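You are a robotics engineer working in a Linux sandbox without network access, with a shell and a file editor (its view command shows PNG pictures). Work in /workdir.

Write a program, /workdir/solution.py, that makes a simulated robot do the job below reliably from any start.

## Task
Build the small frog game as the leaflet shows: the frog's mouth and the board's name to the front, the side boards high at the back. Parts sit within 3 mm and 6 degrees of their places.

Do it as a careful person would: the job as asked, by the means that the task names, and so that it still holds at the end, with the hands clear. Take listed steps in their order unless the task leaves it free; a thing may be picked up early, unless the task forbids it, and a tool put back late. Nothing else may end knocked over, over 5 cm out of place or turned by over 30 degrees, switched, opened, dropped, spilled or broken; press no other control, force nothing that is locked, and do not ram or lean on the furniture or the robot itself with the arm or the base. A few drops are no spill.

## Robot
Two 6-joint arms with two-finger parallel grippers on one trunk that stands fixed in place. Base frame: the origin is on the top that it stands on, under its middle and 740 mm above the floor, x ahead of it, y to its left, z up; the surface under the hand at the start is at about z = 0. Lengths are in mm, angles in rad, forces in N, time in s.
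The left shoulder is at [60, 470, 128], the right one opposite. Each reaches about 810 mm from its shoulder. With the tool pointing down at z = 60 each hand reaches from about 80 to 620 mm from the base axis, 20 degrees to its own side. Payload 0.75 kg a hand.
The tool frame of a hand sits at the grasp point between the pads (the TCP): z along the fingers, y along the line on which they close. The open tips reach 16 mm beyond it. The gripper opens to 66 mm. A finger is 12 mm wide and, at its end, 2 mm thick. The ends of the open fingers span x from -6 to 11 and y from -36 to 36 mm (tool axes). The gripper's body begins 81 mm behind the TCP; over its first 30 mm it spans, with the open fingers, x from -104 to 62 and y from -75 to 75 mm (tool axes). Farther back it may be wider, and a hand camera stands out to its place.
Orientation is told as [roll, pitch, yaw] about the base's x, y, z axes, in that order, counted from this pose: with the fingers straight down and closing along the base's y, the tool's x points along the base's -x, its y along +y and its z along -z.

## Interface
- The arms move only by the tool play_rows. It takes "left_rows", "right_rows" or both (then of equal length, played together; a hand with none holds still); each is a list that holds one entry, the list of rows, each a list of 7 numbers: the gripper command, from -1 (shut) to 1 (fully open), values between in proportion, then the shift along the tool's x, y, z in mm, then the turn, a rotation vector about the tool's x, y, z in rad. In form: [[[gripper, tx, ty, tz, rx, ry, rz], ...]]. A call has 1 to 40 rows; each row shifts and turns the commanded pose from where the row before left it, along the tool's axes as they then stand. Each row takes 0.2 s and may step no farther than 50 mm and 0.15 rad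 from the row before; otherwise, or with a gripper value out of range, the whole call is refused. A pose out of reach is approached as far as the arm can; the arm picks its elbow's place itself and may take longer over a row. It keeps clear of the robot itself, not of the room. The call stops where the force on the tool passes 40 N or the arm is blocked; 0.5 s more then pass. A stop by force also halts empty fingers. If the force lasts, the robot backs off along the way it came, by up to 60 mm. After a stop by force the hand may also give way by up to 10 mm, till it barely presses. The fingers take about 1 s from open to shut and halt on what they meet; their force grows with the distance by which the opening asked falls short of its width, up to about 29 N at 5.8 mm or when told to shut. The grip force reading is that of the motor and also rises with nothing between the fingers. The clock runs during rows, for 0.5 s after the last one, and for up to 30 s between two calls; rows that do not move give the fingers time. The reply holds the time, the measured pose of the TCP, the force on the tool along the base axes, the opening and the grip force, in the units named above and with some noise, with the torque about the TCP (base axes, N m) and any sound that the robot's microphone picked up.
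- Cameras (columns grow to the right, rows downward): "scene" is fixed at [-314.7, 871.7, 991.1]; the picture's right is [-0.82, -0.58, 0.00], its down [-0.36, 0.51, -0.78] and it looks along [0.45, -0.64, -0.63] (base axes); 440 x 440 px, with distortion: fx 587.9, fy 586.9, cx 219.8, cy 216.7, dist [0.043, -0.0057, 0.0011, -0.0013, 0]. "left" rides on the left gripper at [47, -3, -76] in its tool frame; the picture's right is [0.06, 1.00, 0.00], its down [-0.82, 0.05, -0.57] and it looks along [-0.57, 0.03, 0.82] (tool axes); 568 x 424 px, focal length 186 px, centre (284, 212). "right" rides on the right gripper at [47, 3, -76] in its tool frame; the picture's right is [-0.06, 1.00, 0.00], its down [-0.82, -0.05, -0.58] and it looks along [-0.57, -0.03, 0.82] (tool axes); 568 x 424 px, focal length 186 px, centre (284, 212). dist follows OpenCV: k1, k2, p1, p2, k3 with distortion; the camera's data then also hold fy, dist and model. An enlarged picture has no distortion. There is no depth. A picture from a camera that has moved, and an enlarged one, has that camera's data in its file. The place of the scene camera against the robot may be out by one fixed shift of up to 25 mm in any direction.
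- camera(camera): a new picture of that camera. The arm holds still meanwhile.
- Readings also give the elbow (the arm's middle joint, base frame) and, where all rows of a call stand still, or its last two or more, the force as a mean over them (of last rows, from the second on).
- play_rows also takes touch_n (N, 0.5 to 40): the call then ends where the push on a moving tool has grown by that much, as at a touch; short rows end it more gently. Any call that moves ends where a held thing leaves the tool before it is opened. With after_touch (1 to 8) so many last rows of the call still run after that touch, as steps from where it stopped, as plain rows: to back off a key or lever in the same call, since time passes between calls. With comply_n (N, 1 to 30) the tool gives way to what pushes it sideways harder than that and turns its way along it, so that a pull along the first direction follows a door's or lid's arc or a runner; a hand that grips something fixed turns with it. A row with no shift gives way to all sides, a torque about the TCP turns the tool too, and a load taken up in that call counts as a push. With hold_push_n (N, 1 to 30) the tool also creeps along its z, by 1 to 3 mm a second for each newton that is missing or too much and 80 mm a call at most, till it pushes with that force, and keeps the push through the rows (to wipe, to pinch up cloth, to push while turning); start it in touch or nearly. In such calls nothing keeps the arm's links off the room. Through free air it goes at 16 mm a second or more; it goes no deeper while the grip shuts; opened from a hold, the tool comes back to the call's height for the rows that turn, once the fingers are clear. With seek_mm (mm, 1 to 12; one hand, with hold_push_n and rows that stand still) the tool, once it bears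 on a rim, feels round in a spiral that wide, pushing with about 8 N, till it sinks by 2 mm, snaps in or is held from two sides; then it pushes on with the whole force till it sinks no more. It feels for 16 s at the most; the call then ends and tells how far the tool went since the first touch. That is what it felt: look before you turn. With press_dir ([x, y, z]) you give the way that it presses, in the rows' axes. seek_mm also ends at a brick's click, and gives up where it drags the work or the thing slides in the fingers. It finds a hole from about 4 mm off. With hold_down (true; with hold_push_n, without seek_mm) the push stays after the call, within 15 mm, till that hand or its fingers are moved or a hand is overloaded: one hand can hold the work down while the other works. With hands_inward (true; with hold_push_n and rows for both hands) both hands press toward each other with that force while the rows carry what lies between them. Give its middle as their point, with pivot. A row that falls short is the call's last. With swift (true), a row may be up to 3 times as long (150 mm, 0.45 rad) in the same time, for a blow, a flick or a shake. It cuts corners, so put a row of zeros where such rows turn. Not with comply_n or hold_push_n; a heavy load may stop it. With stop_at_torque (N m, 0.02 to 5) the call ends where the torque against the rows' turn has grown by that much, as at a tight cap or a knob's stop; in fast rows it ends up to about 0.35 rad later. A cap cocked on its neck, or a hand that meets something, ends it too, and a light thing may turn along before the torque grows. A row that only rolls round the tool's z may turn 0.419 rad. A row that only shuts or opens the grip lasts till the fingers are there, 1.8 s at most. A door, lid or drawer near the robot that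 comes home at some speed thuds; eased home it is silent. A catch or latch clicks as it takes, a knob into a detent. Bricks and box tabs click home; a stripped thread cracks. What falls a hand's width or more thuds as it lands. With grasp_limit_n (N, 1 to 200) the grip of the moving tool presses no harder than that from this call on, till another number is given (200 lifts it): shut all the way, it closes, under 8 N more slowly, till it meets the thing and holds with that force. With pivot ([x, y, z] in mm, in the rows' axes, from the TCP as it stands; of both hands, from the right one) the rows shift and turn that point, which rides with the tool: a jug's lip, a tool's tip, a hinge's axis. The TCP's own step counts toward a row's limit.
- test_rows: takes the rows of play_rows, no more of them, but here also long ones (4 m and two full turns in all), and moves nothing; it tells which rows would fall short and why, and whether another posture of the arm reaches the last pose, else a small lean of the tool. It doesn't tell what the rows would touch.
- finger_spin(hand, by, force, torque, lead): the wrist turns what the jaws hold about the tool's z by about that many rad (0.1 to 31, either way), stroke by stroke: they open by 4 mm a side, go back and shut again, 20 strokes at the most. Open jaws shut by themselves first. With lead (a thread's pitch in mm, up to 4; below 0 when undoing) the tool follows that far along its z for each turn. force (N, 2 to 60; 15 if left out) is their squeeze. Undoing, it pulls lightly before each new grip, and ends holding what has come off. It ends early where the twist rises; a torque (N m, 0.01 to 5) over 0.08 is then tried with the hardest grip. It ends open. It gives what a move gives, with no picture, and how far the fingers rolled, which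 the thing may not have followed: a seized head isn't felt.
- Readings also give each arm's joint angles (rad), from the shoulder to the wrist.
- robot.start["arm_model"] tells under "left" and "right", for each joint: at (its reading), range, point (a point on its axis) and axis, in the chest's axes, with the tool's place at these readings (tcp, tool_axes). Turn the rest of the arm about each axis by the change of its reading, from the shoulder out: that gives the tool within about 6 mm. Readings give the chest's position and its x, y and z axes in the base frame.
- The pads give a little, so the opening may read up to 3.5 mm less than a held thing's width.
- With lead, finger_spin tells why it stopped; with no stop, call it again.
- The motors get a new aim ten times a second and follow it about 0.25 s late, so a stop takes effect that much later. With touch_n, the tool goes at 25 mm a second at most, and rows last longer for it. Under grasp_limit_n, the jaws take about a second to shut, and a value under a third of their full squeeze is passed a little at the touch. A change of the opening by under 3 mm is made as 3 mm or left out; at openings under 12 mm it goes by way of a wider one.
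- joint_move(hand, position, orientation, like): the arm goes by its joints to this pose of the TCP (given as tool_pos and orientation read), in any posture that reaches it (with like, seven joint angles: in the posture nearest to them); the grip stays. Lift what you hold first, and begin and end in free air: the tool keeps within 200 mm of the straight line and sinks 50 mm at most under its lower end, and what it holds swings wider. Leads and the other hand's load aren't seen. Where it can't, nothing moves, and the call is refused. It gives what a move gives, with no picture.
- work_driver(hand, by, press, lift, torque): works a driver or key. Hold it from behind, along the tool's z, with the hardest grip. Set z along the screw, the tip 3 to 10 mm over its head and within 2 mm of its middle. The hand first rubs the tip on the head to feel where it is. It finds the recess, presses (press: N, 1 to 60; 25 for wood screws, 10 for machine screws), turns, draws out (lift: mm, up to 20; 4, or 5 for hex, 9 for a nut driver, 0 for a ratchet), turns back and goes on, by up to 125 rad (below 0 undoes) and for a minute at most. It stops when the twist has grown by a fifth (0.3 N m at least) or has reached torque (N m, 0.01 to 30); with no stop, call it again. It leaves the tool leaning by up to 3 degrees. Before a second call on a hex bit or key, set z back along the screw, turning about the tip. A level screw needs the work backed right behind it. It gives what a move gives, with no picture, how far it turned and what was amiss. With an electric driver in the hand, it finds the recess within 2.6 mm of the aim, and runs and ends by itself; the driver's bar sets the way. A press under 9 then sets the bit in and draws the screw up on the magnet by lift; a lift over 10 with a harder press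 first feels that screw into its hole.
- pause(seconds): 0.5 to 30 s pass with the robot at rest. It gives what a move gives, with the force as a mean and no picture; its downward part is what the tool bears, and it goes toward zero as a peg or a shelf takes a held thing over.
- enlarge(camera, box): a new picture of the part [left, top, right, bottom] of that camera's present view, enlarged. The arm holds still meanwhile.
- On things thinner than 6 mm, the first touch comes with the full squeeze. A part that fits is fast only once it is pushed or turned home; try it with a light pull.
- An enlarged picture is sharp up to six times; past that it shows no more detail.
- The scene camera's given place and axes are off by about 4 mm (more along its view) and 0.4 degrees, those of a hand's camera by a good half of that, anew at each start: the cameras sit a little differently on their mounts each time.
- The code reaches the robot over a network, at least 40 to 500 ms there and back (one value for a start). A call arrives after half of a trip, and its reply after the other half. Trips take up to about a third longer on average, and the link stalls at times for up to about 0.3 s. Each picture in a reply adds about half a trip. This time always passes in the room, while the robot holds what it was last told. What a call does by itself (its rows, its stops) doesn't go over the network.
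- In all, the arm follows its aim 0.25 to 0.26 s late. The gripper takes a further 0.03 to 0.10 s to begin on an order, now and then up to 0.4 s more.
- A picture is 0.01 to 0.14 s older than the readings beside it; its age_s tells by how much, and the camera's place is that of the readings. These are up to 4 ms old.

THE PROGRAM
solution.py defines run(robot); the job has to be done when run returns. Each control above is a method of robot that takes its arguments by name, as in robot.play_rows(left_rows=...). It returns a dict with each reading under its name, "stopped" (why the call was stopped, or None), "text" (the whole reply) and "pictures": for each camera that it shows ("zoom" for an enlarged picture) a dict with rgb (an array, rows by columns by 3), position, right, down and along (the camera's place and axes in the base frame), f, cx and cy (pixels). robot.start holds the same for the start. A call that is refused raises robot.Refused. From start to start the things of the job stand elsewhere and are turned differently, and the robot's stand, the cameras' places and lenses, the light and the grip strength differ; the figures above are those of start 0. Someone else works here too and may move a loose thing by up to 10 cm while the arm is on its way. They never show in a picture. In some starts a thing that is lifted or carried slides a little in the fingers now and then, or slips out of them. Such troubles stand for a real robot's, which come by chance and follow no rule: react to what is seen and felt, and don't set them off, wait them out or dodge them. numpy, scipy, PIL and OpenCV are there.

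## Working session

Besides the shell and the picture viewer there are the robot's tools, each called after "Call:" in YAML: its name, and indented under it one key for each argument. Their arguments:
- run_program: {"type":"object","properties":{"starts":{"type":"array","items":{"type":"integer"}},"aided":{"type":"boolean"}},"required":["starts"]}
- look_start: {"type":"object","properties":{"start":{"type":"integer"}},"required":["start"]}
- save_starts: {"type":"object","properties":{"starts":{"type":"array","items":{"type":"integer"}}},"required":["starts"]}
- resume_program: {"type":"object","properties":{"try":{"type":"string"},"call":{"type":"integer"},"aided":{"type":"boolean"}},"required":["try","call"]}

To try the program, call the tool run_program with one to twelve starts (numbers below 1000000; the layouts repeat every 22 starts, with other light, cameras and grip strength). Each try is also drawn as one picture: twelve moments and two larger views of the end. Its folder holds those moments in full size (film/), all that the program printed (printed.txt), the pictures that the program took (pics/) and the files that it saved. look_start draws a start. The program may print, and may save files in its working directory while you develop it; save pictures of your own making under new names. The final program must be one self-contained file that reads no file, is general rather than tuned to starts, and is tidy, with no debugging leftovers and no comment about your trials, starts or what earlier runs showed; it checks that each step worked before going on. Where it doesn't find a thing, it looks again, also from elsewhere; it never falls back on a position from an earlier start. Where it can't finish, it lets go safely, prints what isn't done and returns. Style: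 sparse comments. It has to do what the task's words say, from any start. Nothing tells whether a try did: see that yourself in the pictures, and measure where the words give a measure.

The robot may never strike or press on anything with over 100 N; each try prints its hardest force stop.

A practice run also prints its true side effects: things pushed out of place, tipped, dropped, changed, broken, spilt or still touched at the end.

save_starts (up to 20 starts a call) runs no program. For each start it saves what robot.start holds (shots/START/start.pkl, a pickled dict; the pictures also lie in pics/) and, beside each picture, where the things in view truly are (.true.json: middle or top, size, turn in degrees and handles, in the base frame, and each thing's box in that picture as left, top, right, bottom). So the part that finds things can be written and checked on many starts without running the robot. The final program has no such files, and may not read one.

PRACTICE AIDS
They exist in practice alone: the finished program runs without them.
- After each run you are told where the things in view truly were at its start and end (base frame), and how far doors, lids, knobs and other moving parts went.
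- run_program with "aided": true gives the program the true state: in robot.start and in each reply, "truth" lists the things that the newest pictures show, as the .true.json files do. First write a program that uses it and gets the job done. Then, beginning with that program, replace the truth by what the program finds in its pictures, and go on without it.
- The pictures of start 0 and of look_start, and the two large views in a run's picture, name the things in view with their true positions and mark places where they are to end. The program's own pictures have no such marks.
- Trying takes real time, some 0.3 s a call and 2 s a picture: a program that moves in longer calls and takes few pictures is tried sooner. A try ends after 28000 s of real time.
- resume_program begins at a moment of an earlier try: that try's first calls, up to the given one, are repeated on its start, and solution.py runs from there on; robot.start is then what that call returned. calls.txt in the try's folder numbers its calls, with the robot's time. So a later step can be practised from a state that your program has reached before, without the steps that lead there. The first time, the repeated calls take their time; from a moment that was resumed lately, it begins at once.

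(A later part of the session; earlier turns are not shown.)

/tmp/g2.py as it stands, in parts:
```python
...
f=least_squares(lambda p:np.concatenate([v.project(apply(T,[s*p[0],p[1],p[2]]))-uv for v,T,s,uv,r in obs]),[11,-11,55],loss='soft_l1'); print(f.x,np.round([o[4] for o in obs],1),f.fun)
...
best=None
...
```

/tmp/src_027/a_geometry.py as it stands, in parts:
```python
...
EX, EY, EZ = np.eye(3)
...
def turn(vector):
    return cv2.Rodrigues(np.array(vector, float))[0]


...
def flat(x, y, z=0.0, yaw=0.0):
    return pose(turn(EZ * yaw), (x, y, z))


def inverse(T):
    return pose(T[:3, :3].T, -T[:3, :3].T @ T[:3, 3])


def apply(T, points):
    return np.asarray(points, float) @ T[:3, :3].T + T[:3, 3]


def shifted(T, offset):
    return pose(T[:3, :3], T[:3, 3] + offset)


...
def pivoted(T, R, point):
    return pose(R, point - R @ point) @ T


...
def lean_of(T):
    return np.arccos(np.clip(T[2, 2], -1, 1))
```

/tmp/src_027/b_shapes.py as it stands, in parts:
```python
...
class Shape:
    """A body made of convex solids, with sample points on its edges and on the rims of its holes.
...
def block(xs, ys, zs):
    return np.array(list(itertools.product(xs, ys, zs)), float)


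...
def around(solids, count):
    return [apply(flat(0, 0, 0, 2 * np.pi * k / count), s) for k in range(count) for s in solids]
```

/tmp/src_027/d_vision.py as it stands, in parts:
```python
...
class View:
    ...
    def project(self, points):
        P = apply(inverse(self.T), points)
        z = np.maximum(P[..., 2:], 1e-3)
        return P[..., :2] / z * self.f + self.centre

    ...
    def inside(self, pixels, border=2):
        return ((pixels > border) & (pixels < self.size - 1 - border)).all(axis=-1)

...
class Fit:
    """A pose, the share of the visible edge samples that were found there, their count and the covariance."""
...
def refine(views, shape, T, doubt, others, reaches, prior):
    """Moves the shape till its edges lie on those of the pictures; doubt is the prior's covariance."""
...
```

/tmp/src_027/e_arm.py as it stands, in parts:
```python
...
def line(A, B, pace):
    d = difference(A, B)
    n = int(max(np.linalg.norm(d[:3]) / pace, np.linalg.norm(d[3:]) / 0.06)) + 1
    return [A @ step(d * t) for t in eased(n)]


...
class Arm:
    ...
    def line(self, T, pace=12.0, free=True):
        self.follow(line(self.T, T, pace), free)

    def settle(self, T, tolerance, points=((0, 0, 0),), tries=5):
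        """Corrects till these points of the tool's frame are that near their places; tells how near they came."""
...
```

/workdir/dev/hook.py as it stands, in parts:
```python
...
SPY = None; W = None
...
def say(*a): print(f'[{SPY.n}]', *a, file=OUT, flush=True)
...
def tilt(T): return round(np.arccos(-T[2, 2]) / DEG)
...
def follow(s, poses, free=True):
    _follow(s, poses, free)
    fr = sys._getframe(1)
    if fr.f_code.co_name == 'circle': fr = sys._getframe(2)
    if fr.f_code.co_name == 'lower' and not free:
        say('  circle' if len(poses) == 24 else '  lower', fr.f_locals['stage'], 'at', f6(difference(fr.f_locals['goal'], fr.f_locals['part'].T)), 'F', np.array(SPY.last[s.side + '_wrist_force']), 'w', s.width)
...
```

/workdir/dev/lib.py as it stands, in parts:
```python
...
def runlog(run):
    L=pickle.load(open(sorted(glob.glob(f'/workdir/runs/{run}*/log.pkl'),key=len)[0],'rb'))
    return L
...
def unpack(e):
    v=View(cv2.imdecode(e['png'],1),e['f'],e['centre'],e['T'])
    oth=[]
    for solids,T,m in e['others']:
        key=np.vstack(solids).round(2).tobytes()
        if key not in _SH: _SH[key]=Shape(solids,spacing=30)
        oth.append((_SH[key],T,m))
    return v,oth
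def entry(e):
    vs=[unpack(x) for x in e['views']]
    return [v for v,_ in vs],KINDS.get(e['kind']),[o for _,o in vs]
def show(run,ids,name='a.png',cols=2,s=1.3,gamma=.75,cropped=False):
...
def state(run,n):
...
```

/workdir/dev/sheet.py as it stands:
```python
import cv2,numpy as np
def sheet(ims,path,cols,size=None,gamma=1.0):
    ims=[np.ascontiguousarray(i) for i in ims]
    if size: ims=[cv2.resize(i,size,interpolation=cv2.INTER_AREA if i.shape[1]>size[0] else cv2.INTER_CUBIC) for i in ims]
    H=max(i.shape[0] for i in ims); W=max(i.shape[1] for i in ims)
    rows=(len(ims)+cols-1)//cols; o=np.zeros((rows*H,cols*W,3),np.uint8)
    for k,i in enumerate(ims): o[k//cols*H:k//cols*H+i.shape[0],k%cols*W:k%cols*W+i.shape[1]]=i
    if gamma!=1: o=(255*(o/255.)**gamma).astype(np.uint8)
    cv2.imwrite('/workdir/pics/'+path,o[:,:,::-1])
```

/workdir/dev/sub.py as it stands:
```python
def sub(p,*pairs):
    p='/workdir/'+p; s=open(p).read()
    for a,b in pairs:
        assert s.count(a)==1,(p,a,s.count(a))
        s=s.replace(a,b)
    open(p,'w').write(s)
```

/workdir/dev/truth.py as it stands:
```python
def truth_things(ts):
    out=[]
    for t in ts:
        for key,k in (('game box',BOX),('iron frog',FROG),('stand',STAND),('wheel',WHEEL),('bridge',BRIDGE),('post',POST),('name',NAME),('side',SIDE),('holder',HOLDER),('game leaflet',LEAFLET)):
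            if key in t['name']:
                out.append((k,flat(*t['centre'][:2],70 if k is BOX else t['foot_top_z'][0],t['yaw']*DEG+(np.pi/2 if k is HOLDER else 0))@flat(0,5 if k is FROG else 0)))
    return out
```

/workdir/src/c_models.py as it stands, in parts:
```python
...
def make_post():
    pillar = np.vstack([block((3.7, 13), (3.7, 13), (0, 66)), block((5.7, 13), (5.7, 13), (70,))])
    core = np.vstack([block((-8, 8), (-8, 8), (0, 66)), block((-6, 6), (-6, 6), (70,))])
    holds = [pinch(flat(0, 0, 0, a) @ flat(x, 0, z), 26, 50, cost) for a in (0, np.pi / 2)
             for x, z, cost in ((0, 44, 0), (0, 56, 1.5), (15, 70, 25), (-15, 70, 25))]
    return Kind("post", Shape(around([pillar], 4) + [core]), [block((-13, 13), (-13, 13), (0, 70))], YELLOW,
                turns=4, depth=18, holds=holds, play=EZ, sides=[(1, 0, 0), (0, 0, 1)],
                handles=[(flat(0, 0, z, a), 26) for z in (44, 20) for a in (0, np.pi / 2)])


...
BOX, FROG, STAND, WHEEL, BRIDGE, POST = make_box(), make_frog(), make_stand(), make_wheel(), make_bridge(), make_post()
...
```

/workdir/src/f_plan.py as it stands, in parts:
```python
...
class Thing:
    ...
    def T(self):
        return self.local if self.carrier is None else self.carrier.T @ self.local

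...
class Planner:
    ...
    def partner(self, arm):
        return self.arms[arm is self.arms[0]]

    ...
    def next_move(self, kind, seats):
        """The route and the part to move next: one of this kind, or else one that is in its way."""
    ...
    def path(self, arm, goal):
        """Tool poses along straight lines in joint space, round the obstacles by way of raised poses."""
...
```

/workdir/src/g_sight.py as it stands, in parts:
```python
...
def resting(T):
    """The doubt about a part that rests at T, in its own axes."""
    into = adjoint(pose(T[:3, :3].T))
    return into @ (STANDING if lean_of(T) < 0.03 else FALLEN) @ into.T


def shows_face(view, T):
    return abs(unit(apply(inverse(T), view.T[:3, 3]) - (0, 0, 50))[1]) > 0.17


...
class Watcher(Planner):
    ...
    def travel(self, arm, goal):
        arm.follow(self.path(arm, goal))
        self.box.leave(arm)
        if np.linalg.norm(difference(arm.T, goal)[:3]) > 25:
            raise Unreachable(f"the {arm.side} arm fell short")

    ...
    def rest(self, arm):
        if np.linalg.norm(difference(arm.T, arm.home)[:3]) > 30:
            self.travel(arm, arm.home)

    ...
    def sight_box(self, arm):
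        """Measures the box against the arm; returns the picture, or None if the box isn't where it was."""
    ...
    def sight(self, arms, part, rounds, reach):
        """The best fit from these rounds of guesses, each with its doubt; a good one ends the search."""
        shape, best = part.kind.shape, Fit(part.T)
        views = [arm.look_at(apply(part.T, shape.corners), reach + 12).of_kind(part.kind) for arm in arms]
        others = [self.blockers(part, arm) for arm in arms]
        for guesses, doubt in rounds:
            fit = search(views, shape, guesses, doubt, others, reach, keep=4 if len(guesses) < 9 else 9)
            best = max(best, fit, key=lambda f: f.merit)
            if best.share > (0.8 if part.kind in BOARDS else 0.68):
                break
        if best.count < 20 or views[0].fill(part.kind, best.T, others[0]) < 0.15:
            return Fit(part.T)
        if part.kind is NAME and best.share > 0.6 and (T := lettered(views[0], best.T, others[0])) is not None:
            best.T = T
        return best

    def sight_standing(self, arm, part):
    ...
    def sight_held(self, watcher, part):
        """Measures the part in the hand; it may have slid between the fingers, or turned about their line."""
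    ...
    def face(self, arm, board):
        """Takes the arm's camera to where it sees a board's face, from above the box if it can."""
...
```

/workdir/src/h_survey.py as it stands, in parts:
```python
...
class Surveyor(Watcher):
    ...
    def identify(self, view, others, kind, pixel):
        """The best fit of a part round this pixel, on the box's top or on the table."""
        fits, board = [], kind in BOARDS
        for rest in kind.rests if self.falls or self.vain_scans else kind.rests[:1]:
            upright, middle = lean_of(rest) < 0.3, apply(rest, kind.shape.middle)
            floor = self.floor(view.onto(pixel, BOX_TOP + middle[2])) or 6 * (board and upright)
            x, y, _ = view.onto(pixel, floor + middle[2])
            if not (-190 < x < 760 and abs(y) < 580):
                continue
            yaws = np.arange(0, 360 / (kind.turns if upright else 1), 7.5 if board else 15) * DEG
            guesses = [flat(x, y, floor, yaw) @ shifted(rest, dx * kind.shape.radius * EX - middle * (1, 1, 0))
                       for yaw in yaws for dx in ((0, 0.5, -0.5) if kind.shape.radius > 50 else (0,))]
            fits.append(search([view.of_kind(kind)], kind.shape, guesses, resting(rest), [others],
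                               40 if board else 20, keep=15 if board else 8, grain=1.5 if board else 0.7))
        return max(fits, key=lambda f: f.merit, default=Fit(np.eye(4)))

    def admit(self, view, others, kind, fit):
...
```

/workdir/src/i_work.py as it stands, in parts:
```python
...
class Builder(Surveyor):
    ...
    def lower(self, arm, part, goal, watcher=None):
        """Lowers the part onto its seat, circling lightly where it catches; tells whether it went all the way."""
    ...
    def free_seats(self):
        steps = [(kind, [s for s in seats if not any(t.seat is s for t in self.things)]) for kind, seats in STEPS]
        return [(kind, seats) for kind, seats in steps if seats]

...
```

Call:
resume_program:
  try: "027_start4"
  call: 383
  aided: true

```text
start 4: the program ran to its end; ended at 1678 s after 387 calls; force stops 0; side effects: none; picture: runs/030_start4/film.png
truly, at the start (base frame, mm): frog game box middle [278.0, 29.0, 44.0], turned -176.0 degrees; grooved corner post middle [278.0, -348.0, 35.0], turned -50.0 degrees; grooved corner post middle [366.0, -203.0, 35.0], turned 77.0 degrees; grooved corner post middle [404.0, -451.0, 35.0], turned 139.0 degrees; grooved corner post middle [428.0, -170.0, 35.0], turned 176.0 degrees; green name board middle [392.0, 355.0, 60.0], turned -3.0 degrees; red side board middle [389.0, 307.0, 40.0], turned -3.0 degrees; red side board middle [386.0, 259.0, 40.0], turned -3.0 degrees; green iron frog middle [241.0, -248.0, 30.0], turned -115.0 degrees; black mill stand middle [378.0, -301.0, 22.0], turned -147.0 degrees; brass paddle wheel middle [531.0, -455.0, 15.0], turned -108.0 degrees; black iron bridge middle [275.0, -163.0, 19.0], turned -26.0 degrees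; black iron bridge middle [215.0, -444.0, 19.0], turned -21.0 degrees; frog game leaflet middle [624.0, -29.0, 133.0], turned -79.0 degrees; wooden board holder middle [389.0, 307.0, 10.0], turned -93.0 degrees
truly, at the end (base frame, mm): frog game box middle [277.0, 29.0, 44.0], turned -176.0 degrees; grooved corner post middle [126.0, 137.0, 105.0], turned 94.0 degrees; grooved corner post middle [411.0, 157.0, 105.0], turned 180.0 degrees; grooved corner post middle [427.0, -79.0, 105.0], turned -86.0 degrees; grooved corner post middle [143.0, -99.0, 105.0], turned -88.0 degrees; green name board middle [285.0, -89.0, 124.0], turned -176.0 degrees; red side board middle [135.0, 18.0, 104.0], turned -86.0 degrees; red side board middle [418.0, 38.0, 104.0], turned -86.0 degrees; green iron frog middle [277.0, 21.0, 100.0], turned -176.0 degrees; black mill stand middle [272.0, 94.0, 92.0], turned 4.0 degrees; brass paddle wheel middle [270.0, 94.0, 103.0], turned 4.0 degrees; black iron bridge middle [364.0, 95.0, 89.0], turned 4.0 degrees; black iron bridge middle [181.0, 83.0, 89.0], turned -176.0 degrees; wooden board holder middle [389.0, 307.0, 10.0], turned -93.0 degrees
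the post isn't seen in the hand
the post has slipped out of the hand
the post isn't where it was
the frog game is built
calls 770 pics 116 real 857 cpu 80
```

```bash
cd /workdir && grep -E "PLAN|TROUBLE|ADMIT|SCAN|BLOCK|sight_standing post|sight_held post|grip right 0" runs/030_start4/log.txt | sed -E 's/ +/ /g; s/\[ /[/g; s/ \]/]/g' | cut -c1-175 | head -50
```

```text
[383] PLAN post right from [427.9 -173.5 164.2] to [424.7 -86.1 70.] tilt 15 cost 0.2 t 892
[387] #1 sight_held post share 0.15 n 55 moved [0.8 -0.6 3.4] [-1.8 0.2 0.2] 
[387] #2 sight_held post share 0.24 n 134 moved [-3.1 -20.4 -13.6] [-20.8 3. -0.6] 
[387] #3 sight_held post share 0.20 n 82 moved [-20.1 3.6 -5.5] [1.8 24.7 -6.3] 
[387] TROUBLE the post isn't seen in the hand t 905
[391] SCAN [429.1 -85.5 118.3] ['post']
[397] ADMIT post share 0.90 n 299 fill 0.79 [519.4 -182.9 12.6] | vs truth [-29.6 3.4 12.6] [-7.1 89.1 7.2]
[397] PLAN post right from [392.8 -458.8 -1.] to [424.6 -86.3 70.] tilt 15 cost 0.7 t 930
[399] #7 sight_standing post share 0.94 n 137 moved [0.8 -0.7 0.7] [0.2 -0.4 0.1] | vs truth [-12.4 2.6 -0.3] [0.4 0. -0.9]
[403] grip right 0 -> 24.8
[407] #9 sight_held post share 0.86 n 132 moved [0.1 0.1 -0.3] [-0.1 -0.2 -1.] | vs truth [3.8 7.7 -0.] [0.6 0.3 -0.7]
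[411] #11 sight_held post share 0.89 n 132 moved [0. -0. -0.] [-0. -0. 0.] | vs truth [3.4 7.1 -0.7] [-0.1 0.1 -0.7]
[420] PLAN post right from [519.4 -182.9 12.6] to [190. -200. 0.] tilt 50 cost 12.1 stop lean 0 t 968
[423] #14 sight_standing post share 0.72 n 252 moved [0.2 0.5 -1.3] [-0. 0.9 -0.2] | vs truth [-31. 3.7 12.4] [-7.3 90. 7.]
[428] grip right 0 -> 25.1
[431] #15 sight_held post share 0.46 n 146 moved [2.2 1. 0.2] [0.3 -2.8 -0.1] | vs truth [-2.6 -1.7 0.8] [0.8 -4.1 -1.]
[431] #16 sight_held post share 0.45 n 146 moved [2.4 1. 10.2] [0.3 -2.8 -0.1] | vs truth [-2.6 -1.7 0.8] [0.8 -4.2 -1.]
[431] #17 sight_held post share 0.32 n 198 moved [19.5 11.1 -11.1] [5.5 -5.9 -0.4] | vs truth [13.2 17.6 -7.5] [15.2 -7. 5.7]
[433] #18 sight_held post share 0.51 n 146 moved [2. 1.1 0.4] [0.3 -2.6 -0.2] | vs truth [-3.3 -2.1 0.9] [0.2 -3.1 -1.6]
[433] #19 sight_held post share 0.50 n 146 moved [2.1 1.1 10.4] [0.3 -2.5 -0.2] | vs truth [-3.3 -2.1 0.9] [0.2 -3.1 -1.6]
[433] #20 sight_held post share 0.35 n 196 moved [19.5 11.2 -10.5] [5.6 -6. -0.3] | vs truth [12.8 16.8 -7.5] [14.6 -6.2 5.1]
[435] #21 sight_held post share 0.46 n 146 moved [-1.5 1.5 -0.2] [-0. -0.1 -0.] | vs truth [-5.2 -2.1 0.3] [0.3 -0.3 -0.9]
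[435] #22 sight_held post share 0.47 n 146 moved [-1.5 1.5 9.8] [-0. -0.1 -0.] | vs truth [-5.2 -2.1 0.2] [0.3 -0.3 -0.9]
[435] #23 sight_held post share 0.39 n 153 moved [-2.2 -9.9 4.6] [-15.4 -1.7 -9.2] | vs truth [-5.1 -8.8 3.8] [-5.8 -1.9 -3.3]
[442] PLAN post right from [190. -200. 0.] to [139.4 -101.9 70.] tilt 0 cost 0.0 t 1017
[444] #24 sight_standing post share 0.54 n 177 moved [-0.3 2.1 -0.] [-0.2 -0.1 0.8] | vs truth [-5.4 -3.8 -0.] [-0.2 -0.1 -1.2]
[444] #25 sight_standing post share 0.31 n 172 moved [-0.5 3.3 -0.2] [-0.1 0.1 -7.3] | vs truth [-6.4 -2.7 -0.2] [-0.2 0. 5.]
[444] TROUBLE the post isn't where it was t 1027
[448] SCAN [190. -200. 0.] ['post']
[452] ADMIT post share 0.98 n 188 fill 0.91 [190.1 -198. 70.9] | vs truth [3.8 -5. 70.9] [125.7 -128.3 0.1]
[452] PLAN post right from [190.1 -198. 70.9] to [155. -200. 13.] tilt 50 cost 39.5 stop lean 88 t 1038
[454] #28 sight_standing post share 0.99 n 209 moved [1.4 0.5 0.2] [0.2 -0.6 0.3] | vs truth [-6.4 -3.2 70.7] [2.3 179.7 0.1]
[459] grip right 0 -> 25.4
[462] #29 sight_held post share 0.96 n 158 moved [-1.3 -0.5 -0.5] [-0.4 0.3 -0.1] | vs truth [38.4 14.1 13.] [12.9 -86.8 12.6]
[464] #30 sight_held post share 0.95 n 154 moved [0.9 0.4 -0.1] [-0.1 -0. -0.1] | vs truth [39.6 10. 12.2] [7.1 -87.3 6.9]
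[471] SCAN [155. -200. 13.] ['post']
[475] ADMIT post share 0.97 n 294 fill 0.79 [154.6 -201.8 13.5] | vs truth [-39.3 -9.7 13.5] [-7.6 89.6 7.6]
[475] PLAN post right from [154.6 -201.8 13.5] to [187.6 -200. 0.9] tilt 44 cost 9.6 stop lean 4 t 1089
[477] #33 sight_standing post share 0.92 n 215 moved [0.2 -0.1 -0.1] [-0.2 0.3 0.6] | vs truth [-39.4 -9.8 13.3] [-7.3 89.9 8.2]
[481] grip right 0 -> 25.1
[484] #34 sight_held post share 0.96 n 140 moved [-1.5 0.3 0.9] [-0.3 0.2 -0.2] | vs truth [-8.2 -3.8 0.5] [-0.9 3.8 -1.2]
[486] #35 sight_held post share 0.96 n 137 moved [0.1 -0.4 0.7] [-0.1 0.1 -0.] | vs truth [-7.4 -3.5 0.9] [-0.2 3.8 -1.1]
[493] SCAN [187.6 -200. 0.9] ['post']
[497] ADMIT post share 0.92 n 252 fill 0.95 [189.5 -198.8 0.6] | vs truth [-3.7 5.6 0.6] [0.2 -0.1 -0.9]
[497] PLAN post right from [189.5 -198.8 0.6] to [139.4 -101.9 70.] tilt 0 cost 0.0 t 1132
[499] #38 sight_standing post share 0.92 n 175 moved [0.4 0.1 -0.1] [-0.2 0.1 0.] | vs truth [-3.4 5.7 0.5] [-0. -0. -0.9]
[503] grip right 0 -> 25.1
[507] #40 sight_held post share 0.92 n 233 moved [-1.3 0.3 -0.5] [-0.1 0.1 -0.3] | vs truth [3.6 2.1 -0.1] [0.3 0.2 -0.7]
[510] #42 sight_held post share 0.91 n 233 moved [0. 0.1 -0.1] [0. -0. 0.] | vs truth [3.9 1.5 -0.2] [-0.1 0.4 -0.8]
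[519] PLAN name board left from [395.1 348.7 6.4] to [260. 0. 200.] tilt 15 cost 19.4 handover t 1167
```

```bash
cd /workdir && cat > /tmp/t_fl.py <<'P'
exec(open('/workdir/dev/lib.py').read())
FLIP=pivoted(np.eye(4),turn(EY*np.pi),POST.shape.middle)
L=runlog('027_start4'); W=state('027_start4',387); data=[]
for i,e in enumerate(L):
    if e['tag']=='tile' and e['call']>383:
        t=[t for t in e['truth'] if t['tilt']>60]
        v,oth=unpack(e['views'][0])
        if t:
            c=np.array(t[0]['centre']); uv=v.project(c)
            if v.inside(uv,40):
                W.falls=True; f=W.identify(v,oth,POST,uv)
                r=[refine([v],POST.shape,T,resting(T),[oth],(3,2,2),T) for T in (f.T,f.T@FLIP)]
                print(i,round(np.linalg.norm(c-v.T[:3,3])),'top toward x %.1f'%f.T[0,2],'%.3f n%d | %.3f n%d  flipped %.3f n%d'%(f.share,f.count,r[0].share,r[0].count,r[1].share,r[1].count))
L=runlog('030_start4')
for i,e in enumerate(L):
    if e['tag']=='tile' and e['call']<400:
        v,oth=unpack(e['views'][0]); uv=v.project(np.array([485.,-180,13])); f=W.identify(v,oth,POST,uv)
        r=[refine([v],POST.shape,T,resting(T),[oth],(3,2,2),T) for T in (f.T,f.T@FLIP)]
        print(i,'top toward x %.1f'%f.T[0,2],'%.3f n%d | %.3f n%d  flipped %.3f n%d'%(f.share,f.count,r[0].share,r[0].count,r[1].share,r[1].count))
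    if e['tag'] in('sight_standing','sight_held') and e['kind']=='post' and e['share']>.44 and e['call']<512:
        vs,k,oth=entry(e); r=[refine(vs,POST.shape,T,e['doubt'],oth,(3,2,2),T) for T in (e['fit'],e['fit']@FLIP)]
        print(i,e['tag'],'%.3f n%d  flipped %.3f n%d'%(r[0].share,r[0].count,r[1].share,r[1].count))
P
python /tmp/t_fl.py; python - <<'P'
exec(open('/workdir/dev/lib.py').read())
show('030_start4',[14,15,24,33],cols=4,s=2,cropped=True)
P
```

```text
116 330 top toward x 1.0 0.943 n224 | 0.943 n224  flipped 0.863 n225
117 222 top toward x 1.0 0.986 n296 | 0.986 n296  flipped 0.934 n305
118 314 top toward x 1.0 0.915 n272 | 0.910 n272  flipped 0.908 n274
160 230 top toward x 1.0 0.967 n311 | 0.966 n311  flipped 0.936 n316
180 297 top toward x -1.0 0.868 n355 | 0.870 n361  flipped 0.848 n351
191 472 top toward x -1.0 0.955 n190 | 0.955 n192  flipped 0.944 n192
198 325 top toward x 1.0 0.903 n304 | 0.906 n304  flipped 0.863 n351
212 296 top toward x 1.0 0.985 n168 | 0.986 n169  flipped 0.964 n168
227 372 top toward x 1.0 0.853 n341 | 0.853 n341  flipped 0.823 n357
242 308 top toward x 1.0 0.972 n179 | 0.966 n176  flipped 0.954 n175
253 358 top toward x 1.0 0.867 n363 | 0.870 n363  flipped 0.827 n352
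4 top toward x 1.0 0.751 n337 | 0.743 n326  flipped 0.739 n350
5 top toward x 1.0 0.961 n298 | 0.961 n298  flipped 0.908 n298
6 top toward x -1.0 0.704 n298 | 0.700 n298  flipped 0.668 n298
7 sight_standing 0.939 n137  flipped 0.838 n73
9 sight_held 0.858 n132  flipped 0.609 n95
11 sight_held 0.890 n132  flipped 0.592 n96
14 sight_standing 0.719 n252  flipped 0.938 n214
15 sight_held 0.451 n146  flipped 0.969 n108
16 sight_held 0.450 n146  flipped 0.969 n108
18 sight_held 0.502 n147  flipped 0.972 n108
19 sight_held 0.503 n147  flipped 0.972 n108
21 sight_held 0.455 n147  flipped 0.985 n108
22 sight_held 0.455 n147  flipped 0.985 n108
24 sight_standing 0.541 n177  flipped 0.963 n135
28 sight_standing 0.986 n209  flipped 0.700 n243
29 sight_held 0.960 n158  flipped 0.628 n174
30 sight_held 0.955 n154  flipped 0.641 n174
33 sight_standing 0.922 n215  flipped 0.766 n199
34 sight_held 0.958 n140  flipped 0.877 n140
35 sight_held 0.964 n137  flipped 0.883 n137
38 sight_standing 0.918 n175  flipped 0.686 n130
40 sight_held 0.920 n232  flipped 0.729 n208
42 sight_held 0.912 n233  flipped 0.731 n208
```

View /workdir/pics/a.png

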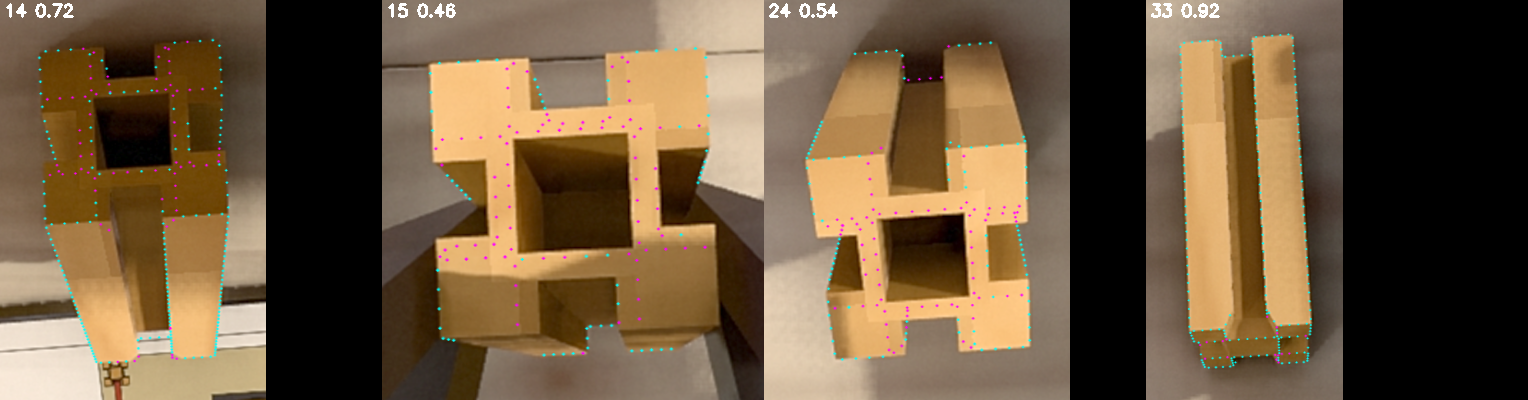

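```bash
cd /workdir && python - <<'P'
import sys; sys.path.insert(0,'/workdir/dev')
from sub import sub
sub('src/c_models.py',
('''    core = np.vstack([block((-8, 8), (-8, 8), (0, 66)), block((-6, 6), (-6, 6), (70,))])
''','''    core = np.vstack([block((-8, 8), (-8, 8), (20, 66)), block((-6, 6), (-6, 6), (70,))])
    wall = block((5.5, 8), (-8, 8), (0, 20))
'''),
('Shape(around([pillar], 4) + [core])','Shape(around([pillar, wall], 4) + [core])'),
('block((3.7, 13), (3.7, 13), (0, 66)), block((5.7, 13), (5.7, 13), (70,))])','block((3.7, 13), (3.7, 13), (0, 66)), block((5.7, 13), (5.7, 13), (70,))])'))
s=open('src/c_models.py').read()
s=s.replace('''    pillar = np.vstack([block((3.7, 13), (3.7, 13), (0, 66)), block((5.7, 13), (5.7, 13), (70,))])
''','''    pillar = np.vstack([block((3.7, 13), (3.7, 13), (20, 66)), block((5.7, 13), (5.7, 13), (70,))])
''').replace('''    wall = block((5.5, 8), (-8, 8), (0, 20))
''','''    foot = [block((5.5, 8), (-8, 8), (0, 20)), block((5.5, 13), (3.7, 13), (0, 20)), block((3.7, 13), (5.5, 13), (0, 20))]
''').replace('around([pillar, wall], 4)','around([pillar, *foot], 4)')
open('src/c_models.py','w').write(s)
P
cat > /tmp/t_fl2.py <<'P'
exec(open('/workdir/dev/lib.py').read())
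import os
FLIP=pivoted(np.eye(4),turn(EY*np.pi),POST.shape.middle); R=[]; t0=time.time()
for run in sorted(os.listdir('/workdir/runs')):
    if not run.startswith('027'): continue
    for i,e in enumerate(runlog(run)):
        if e['kind']=='post' and e['share']>.55:
            vs,k,oth=entry(e); r=[refine(vs,POST.shape,T,e['doubt'],oth,(3,2,2),T) for T in (e['fit'],e['fit']@FLIP)]
            R.append((r[0].share-r[1].share,e['share'],r[0].share,r[1].share,r[0].count))
R=np.array(R); print(len(R),np.percentile(R,[0,2,10,50],axis=0).round(2),(time.time()-t0)/len(R))
P
python /tmp/t_fl2.py; python /tmp/t_fl.py | head -24
```

```text
241 [[  0.01   0.77   0.77   0.48 105.  ]
 [  0.07   0.82   0.82   0.53 113.  ]
 [  0.15   0.86   0.87   0.57 127.  ]
 [  0.23   0.91   0.92   0.69 183.  ]] 0.04384788042282168
116 330 top toward x 1.0 0.927 n277 | 0.927 n277  flipped 0.882 n261
117 222 top toward x 1.0 0.985 n339 | 0.985 n339  flipped 0.937 n351
118 314 top toward x 1.0 0.923 n310 | 0.918 n310  flipped 0.906 n312
160 230 top toward x 1.0 0.969 n373 | 0.971 n373  flipped 0.941 n362
180 297 top toward x -1.0 0.882 n396 | 0.872 n364  flipped 0.867 n404
191 472 top toward x 1.0 0.958 n213 | 0.941 n221  flipped 0.948 n201
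198 325 top toward x 1.0 0.912 n366 | 0.912 n366  flipped 0.882 n382
212 296 top toward x 1.0 0.988 n196 | 0.988 n196  flipped 0.964 n196
227 372 top toward x 1.0 0.849 n435 | 0.852 n435  flipped 0.844 n394
242 308 top toward x 1.0 0.966 n204 | 0.966 n204  flipped 0.948 n211
253 358 top toward x 1.0 0.877 n409 | 0.879 n409  flipped 0.794 n446
4 top toward x -1.0 0.771 n401 | 0.778 n375  flipped 0.757 n357
5 top toward x -1.0 0.810 n318 | 0.810 n318  flipped 0.837 n327
6 top toward x 1.0 0.957 n344 | 0.957 n344  flipped 0.887 n345
7 sight_standing 0.939 n137  flipped 0.769 n121
9 sight_held 0.863 n140  flipped 0.597 n146
11 sight_held 0.896 n140  flipped 0.590 n147
14 sight_standing 0.742 n280  flipped 0.945 n282
15 sight_held 0.484 n154  flipped 0.984 n154
16 sight_held 0.484 n154  flipped 0.984 n154
18 sight_held 0.539 n154  flipped 0.974 n156
19 sight_held 0.530 n155  flipped 0.987 n154
21 sight_held 0.477 n155  flipped 0.992 n156
22 sight_held 0.477 n155  flipped 0.993 n156
```

```bash
cd /workdir && python - <<'P'
import sys; sys.path.insert(0,'/workdir/dev')
from sub import sub
sub('src/g_sight.py',
('''def shows_face(view, T):''','''def right_way_up(views, kind, fit, others, margin):
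    """A post looks much the same turned end over end; takes that pose if it fits better by the margin."""
    if kind is not POST:
        return fit
    T = fit.T @ pivoted(np.eye(4), turn(EY * np.pi), kind.shape.middle)
    other = refine(views, kind.shape, T, resting(T), others, (3, 2, 2), T)
    return other if other.share > fit.share + margin else fit


def shows_face(view, T):'''),
('''            best.T = T
        return best
''','''            best.T = T
        return right_way_up(views, part.kind, best, others, 0.08)
'''))
sub('src/h_survey.py',
('''        return max(fits, key=lambda f: f.merit, default=Fit(np.eye(4)))
''','''        fit = max(fits, key=lambda f: f.merit, default=Fit(np.eye(4)))
        return right_way_up([view], kind, fit, [others], 0) if lean_of(fit.T) > 0.3 else fit
'''))
P
python dev/resume.py 027_start0; dev/seg.sh 027_start0 430 461 150 | grep -vE "travel|settle"
cat > dev/x_board.py <<'P'

def main(W):
    kind, seats = W.free_seats()[0]
    route, part = W.next_move(kind, seats); arm = route.arm; watcher = W.partner(arm)
    seat = route.seat; seatT = inverse(W.box.T) @ route.goal
    def hover(h): return shifted(W.box.T @ seatT, h * EZ) @ inverse(part.local)
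    W.rest(watcher); W.travel(arm, hover(100)); W.face(watcher, part); W.sight_box(watcher)
    for bias in ((0, 0, 0), (0, 2, 0), (0, -2, 0), (0, 0, 0.02), (0, 0, -0.02), (2.5, 0, 0), (0, 3, 0), (0, -3, 0), (0, 0, 0)):
        for k in range(2):
            W.sight_box(arm); W.sight_held(watcher, part); arm.settle(hover(80), 2, tries=2)
        say('TRIAL', bias, 'hand tilt', tilt(arm.T))
        try: ok = W.lower(arm, part, W.box.T @ seatT @ flat(bias[0], bias[1], 0, bias[2]), watcher)
        except Stopped: ok = None
        say('RESULT', bias, ok, [(t['centre'], t['yaw']) for t in SPY.truth if t['name'] == 'frog game box'])
        rise = 70 + 80 - apply(part.T, kind.bulk.corners)[:, 2].min()
        arm.follow(line(arm.T, shifted(arm.T, rise * EZ), 5), free=False)
P
```

```text
[23, 54, 61, 73, 84, 104, 107, 122, 131, 132, 136, 138, 145, 161, 169, 188, 195, 212, 219, 234, 241, 254, 264, 281, 289, 302, 312, 328, 336, 355, 362, 379, 389, 418, 441, 461, 464, 482, 485, 505, 508, 526, 529, 549, 552, 561, 568, 573, 580, 585, 592, 597]
[431] #122 sight_held side board share 0.92 n 250 moved [0.1 0.2 -2.2] [-0.2 0.5 0.1] | vs truth [2. -4.6 1.4] [-0.2 1.2 1.]
[437] grip right 0 -> 4.9
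[439] grip left 30 -> 29.9
[441] PLAN side board right from [319.1 -58.8 200.2] to [267.6 -66.5 70.] tilt 14 cost 0.3 t 868
[445] #123 sight_box box share 0.91 n 156 moved [0.1 -1.7 -0.2] [-0.2 -0.1 -0.1] | vs truth [-1.9 0.5 -0.2] [-0.2 -0.1 0.5]
[446] #124 sight_box box share 0.94 n 266 moved [0.3 0.1 0.1] [-0.1 -0.3 -0.1] | vs truth [-1.6 2.1 0.1] [-0.1 -0.3 0.4]
[448] #125 sight_held side board share 0.95 n 261 moved [-1.8 -2.5 -1.1] [-1.3 -0.5 -0.1] | vs truth [4.5 -0. 0.5] [-1.6 -0.3 0.]
[450] #126 sight_box box share 0.96 n 243 moved [0. 0.2 -0.1] [-0. -0.1 -0.] | vs truth [-1.8 2.2 -0.1] [-0. -0.1 0.5]
[452] #127 sight_held side board share 0.94 n 258 moved [-0.1 0.2 0.5] [0.2 -0.1 0.1] | vs truth [4.7 1.3 -0.2] [0.2 -0.2 0.5]
[457] lower 63 at [1.9 -0. 64.2] [0.1 -0.2 0.2] F [0.1 1.3 3.1] w 4.9
[458] lower 51 at [1. 0.6 52.4] [0.1 -0.2 0.1] F [0.1 -0.4 2.7] w 4.9
[460] #128 sight_held side board share 0.93 n 241 moved [3.6 2.4 2.5] [-0.1 -8.4 -0.3] | vs truth [9.8 0.7 16.9] [0.1 -8.7 0.2]
[460] BLOCKED
[461] TROUBLE the side board won't go in t 900
```

```bash
cd /workdir; ls; ls dev runs | head -100; wc -l src/*.py; cat dev/build.sh
```

```text
dev
pics
runs
shots
solution.py
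src
start0
dev:
_state.py
aid.py
base0.py
build.sh
dbg1.py
dbg2.py
dry.py
ex1.py
hook.py
kin0.py
lib.py
models.py
resume.py
seg.sh
sheet.py
sub.py
t_box.py
truth.pkl
truth.py
x_board.py
x_box.py
x_col.py
x_col2.py
x_creep.py
x_disc.py
x_fric.py
x_hyst.py
x_insert.py
x_near.py
x_scan.py
x_short.py
x_sq.py
x_survey.py

runs:
002_start1
003_start6
004_start6
005_start6
006_start0
006_start7
006_start9
007_start0
008_start0
009_start0
010_start0
011_start0
012_start0
013_start0
014_start0
015_start0
016_start0
017_start1
017_start2
017_start4
018_start2
019_start2
020_start4
021_start0
021_start10
021_start11
021_start14
021_start16
021_start17
021_start19
021_start3
021_start5
021_start7
021_start8
021_start9
022_start14
022_start5
022_start6
023_start6
024_start0
024_start1
024_start10
024_start11
024_start12
024_start13
024_start2
024_start3
024_start4
024_start7
024_start8
024_start9
025_start2
026_start2
027_start0
027_start1
027_start14
027_start15
027_start16
027_start17
027_start19
027_start2
027_start3
027_start4
027_start5
   92 src/a_geometry.py
  107 src/b_shapes.py
  182 src/c_models.py
  228 src/d_vision.py
  296 src/e_arm.py
  312 src/f_plan.py
  181 src/g_sight.py
  194 src/h_survey.py
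  314 src/i_work.py
 1906 total
#!/bin/bash
# usage: build.sh final | dev | aided
cd /workdir
python - "$@" <<'P'
import sys,glob
mode=sys.argv[1]
s='\n'.join(open(f).read() for f in sorted(glob.glob('src/*.py')))
if mode!='final': s+='\n'+open('dev/truth.py').read()+open('dev/hook.py').read()
if mode=='aided': s+=open('dev/aid.py').read()
for extra in sys.argv[2:]: s+=open(extra).read()
open('solution.py','w').write(s); compile(s,'solution.py','exec'); print(mode,s.count('\n'),'lines')
P
```

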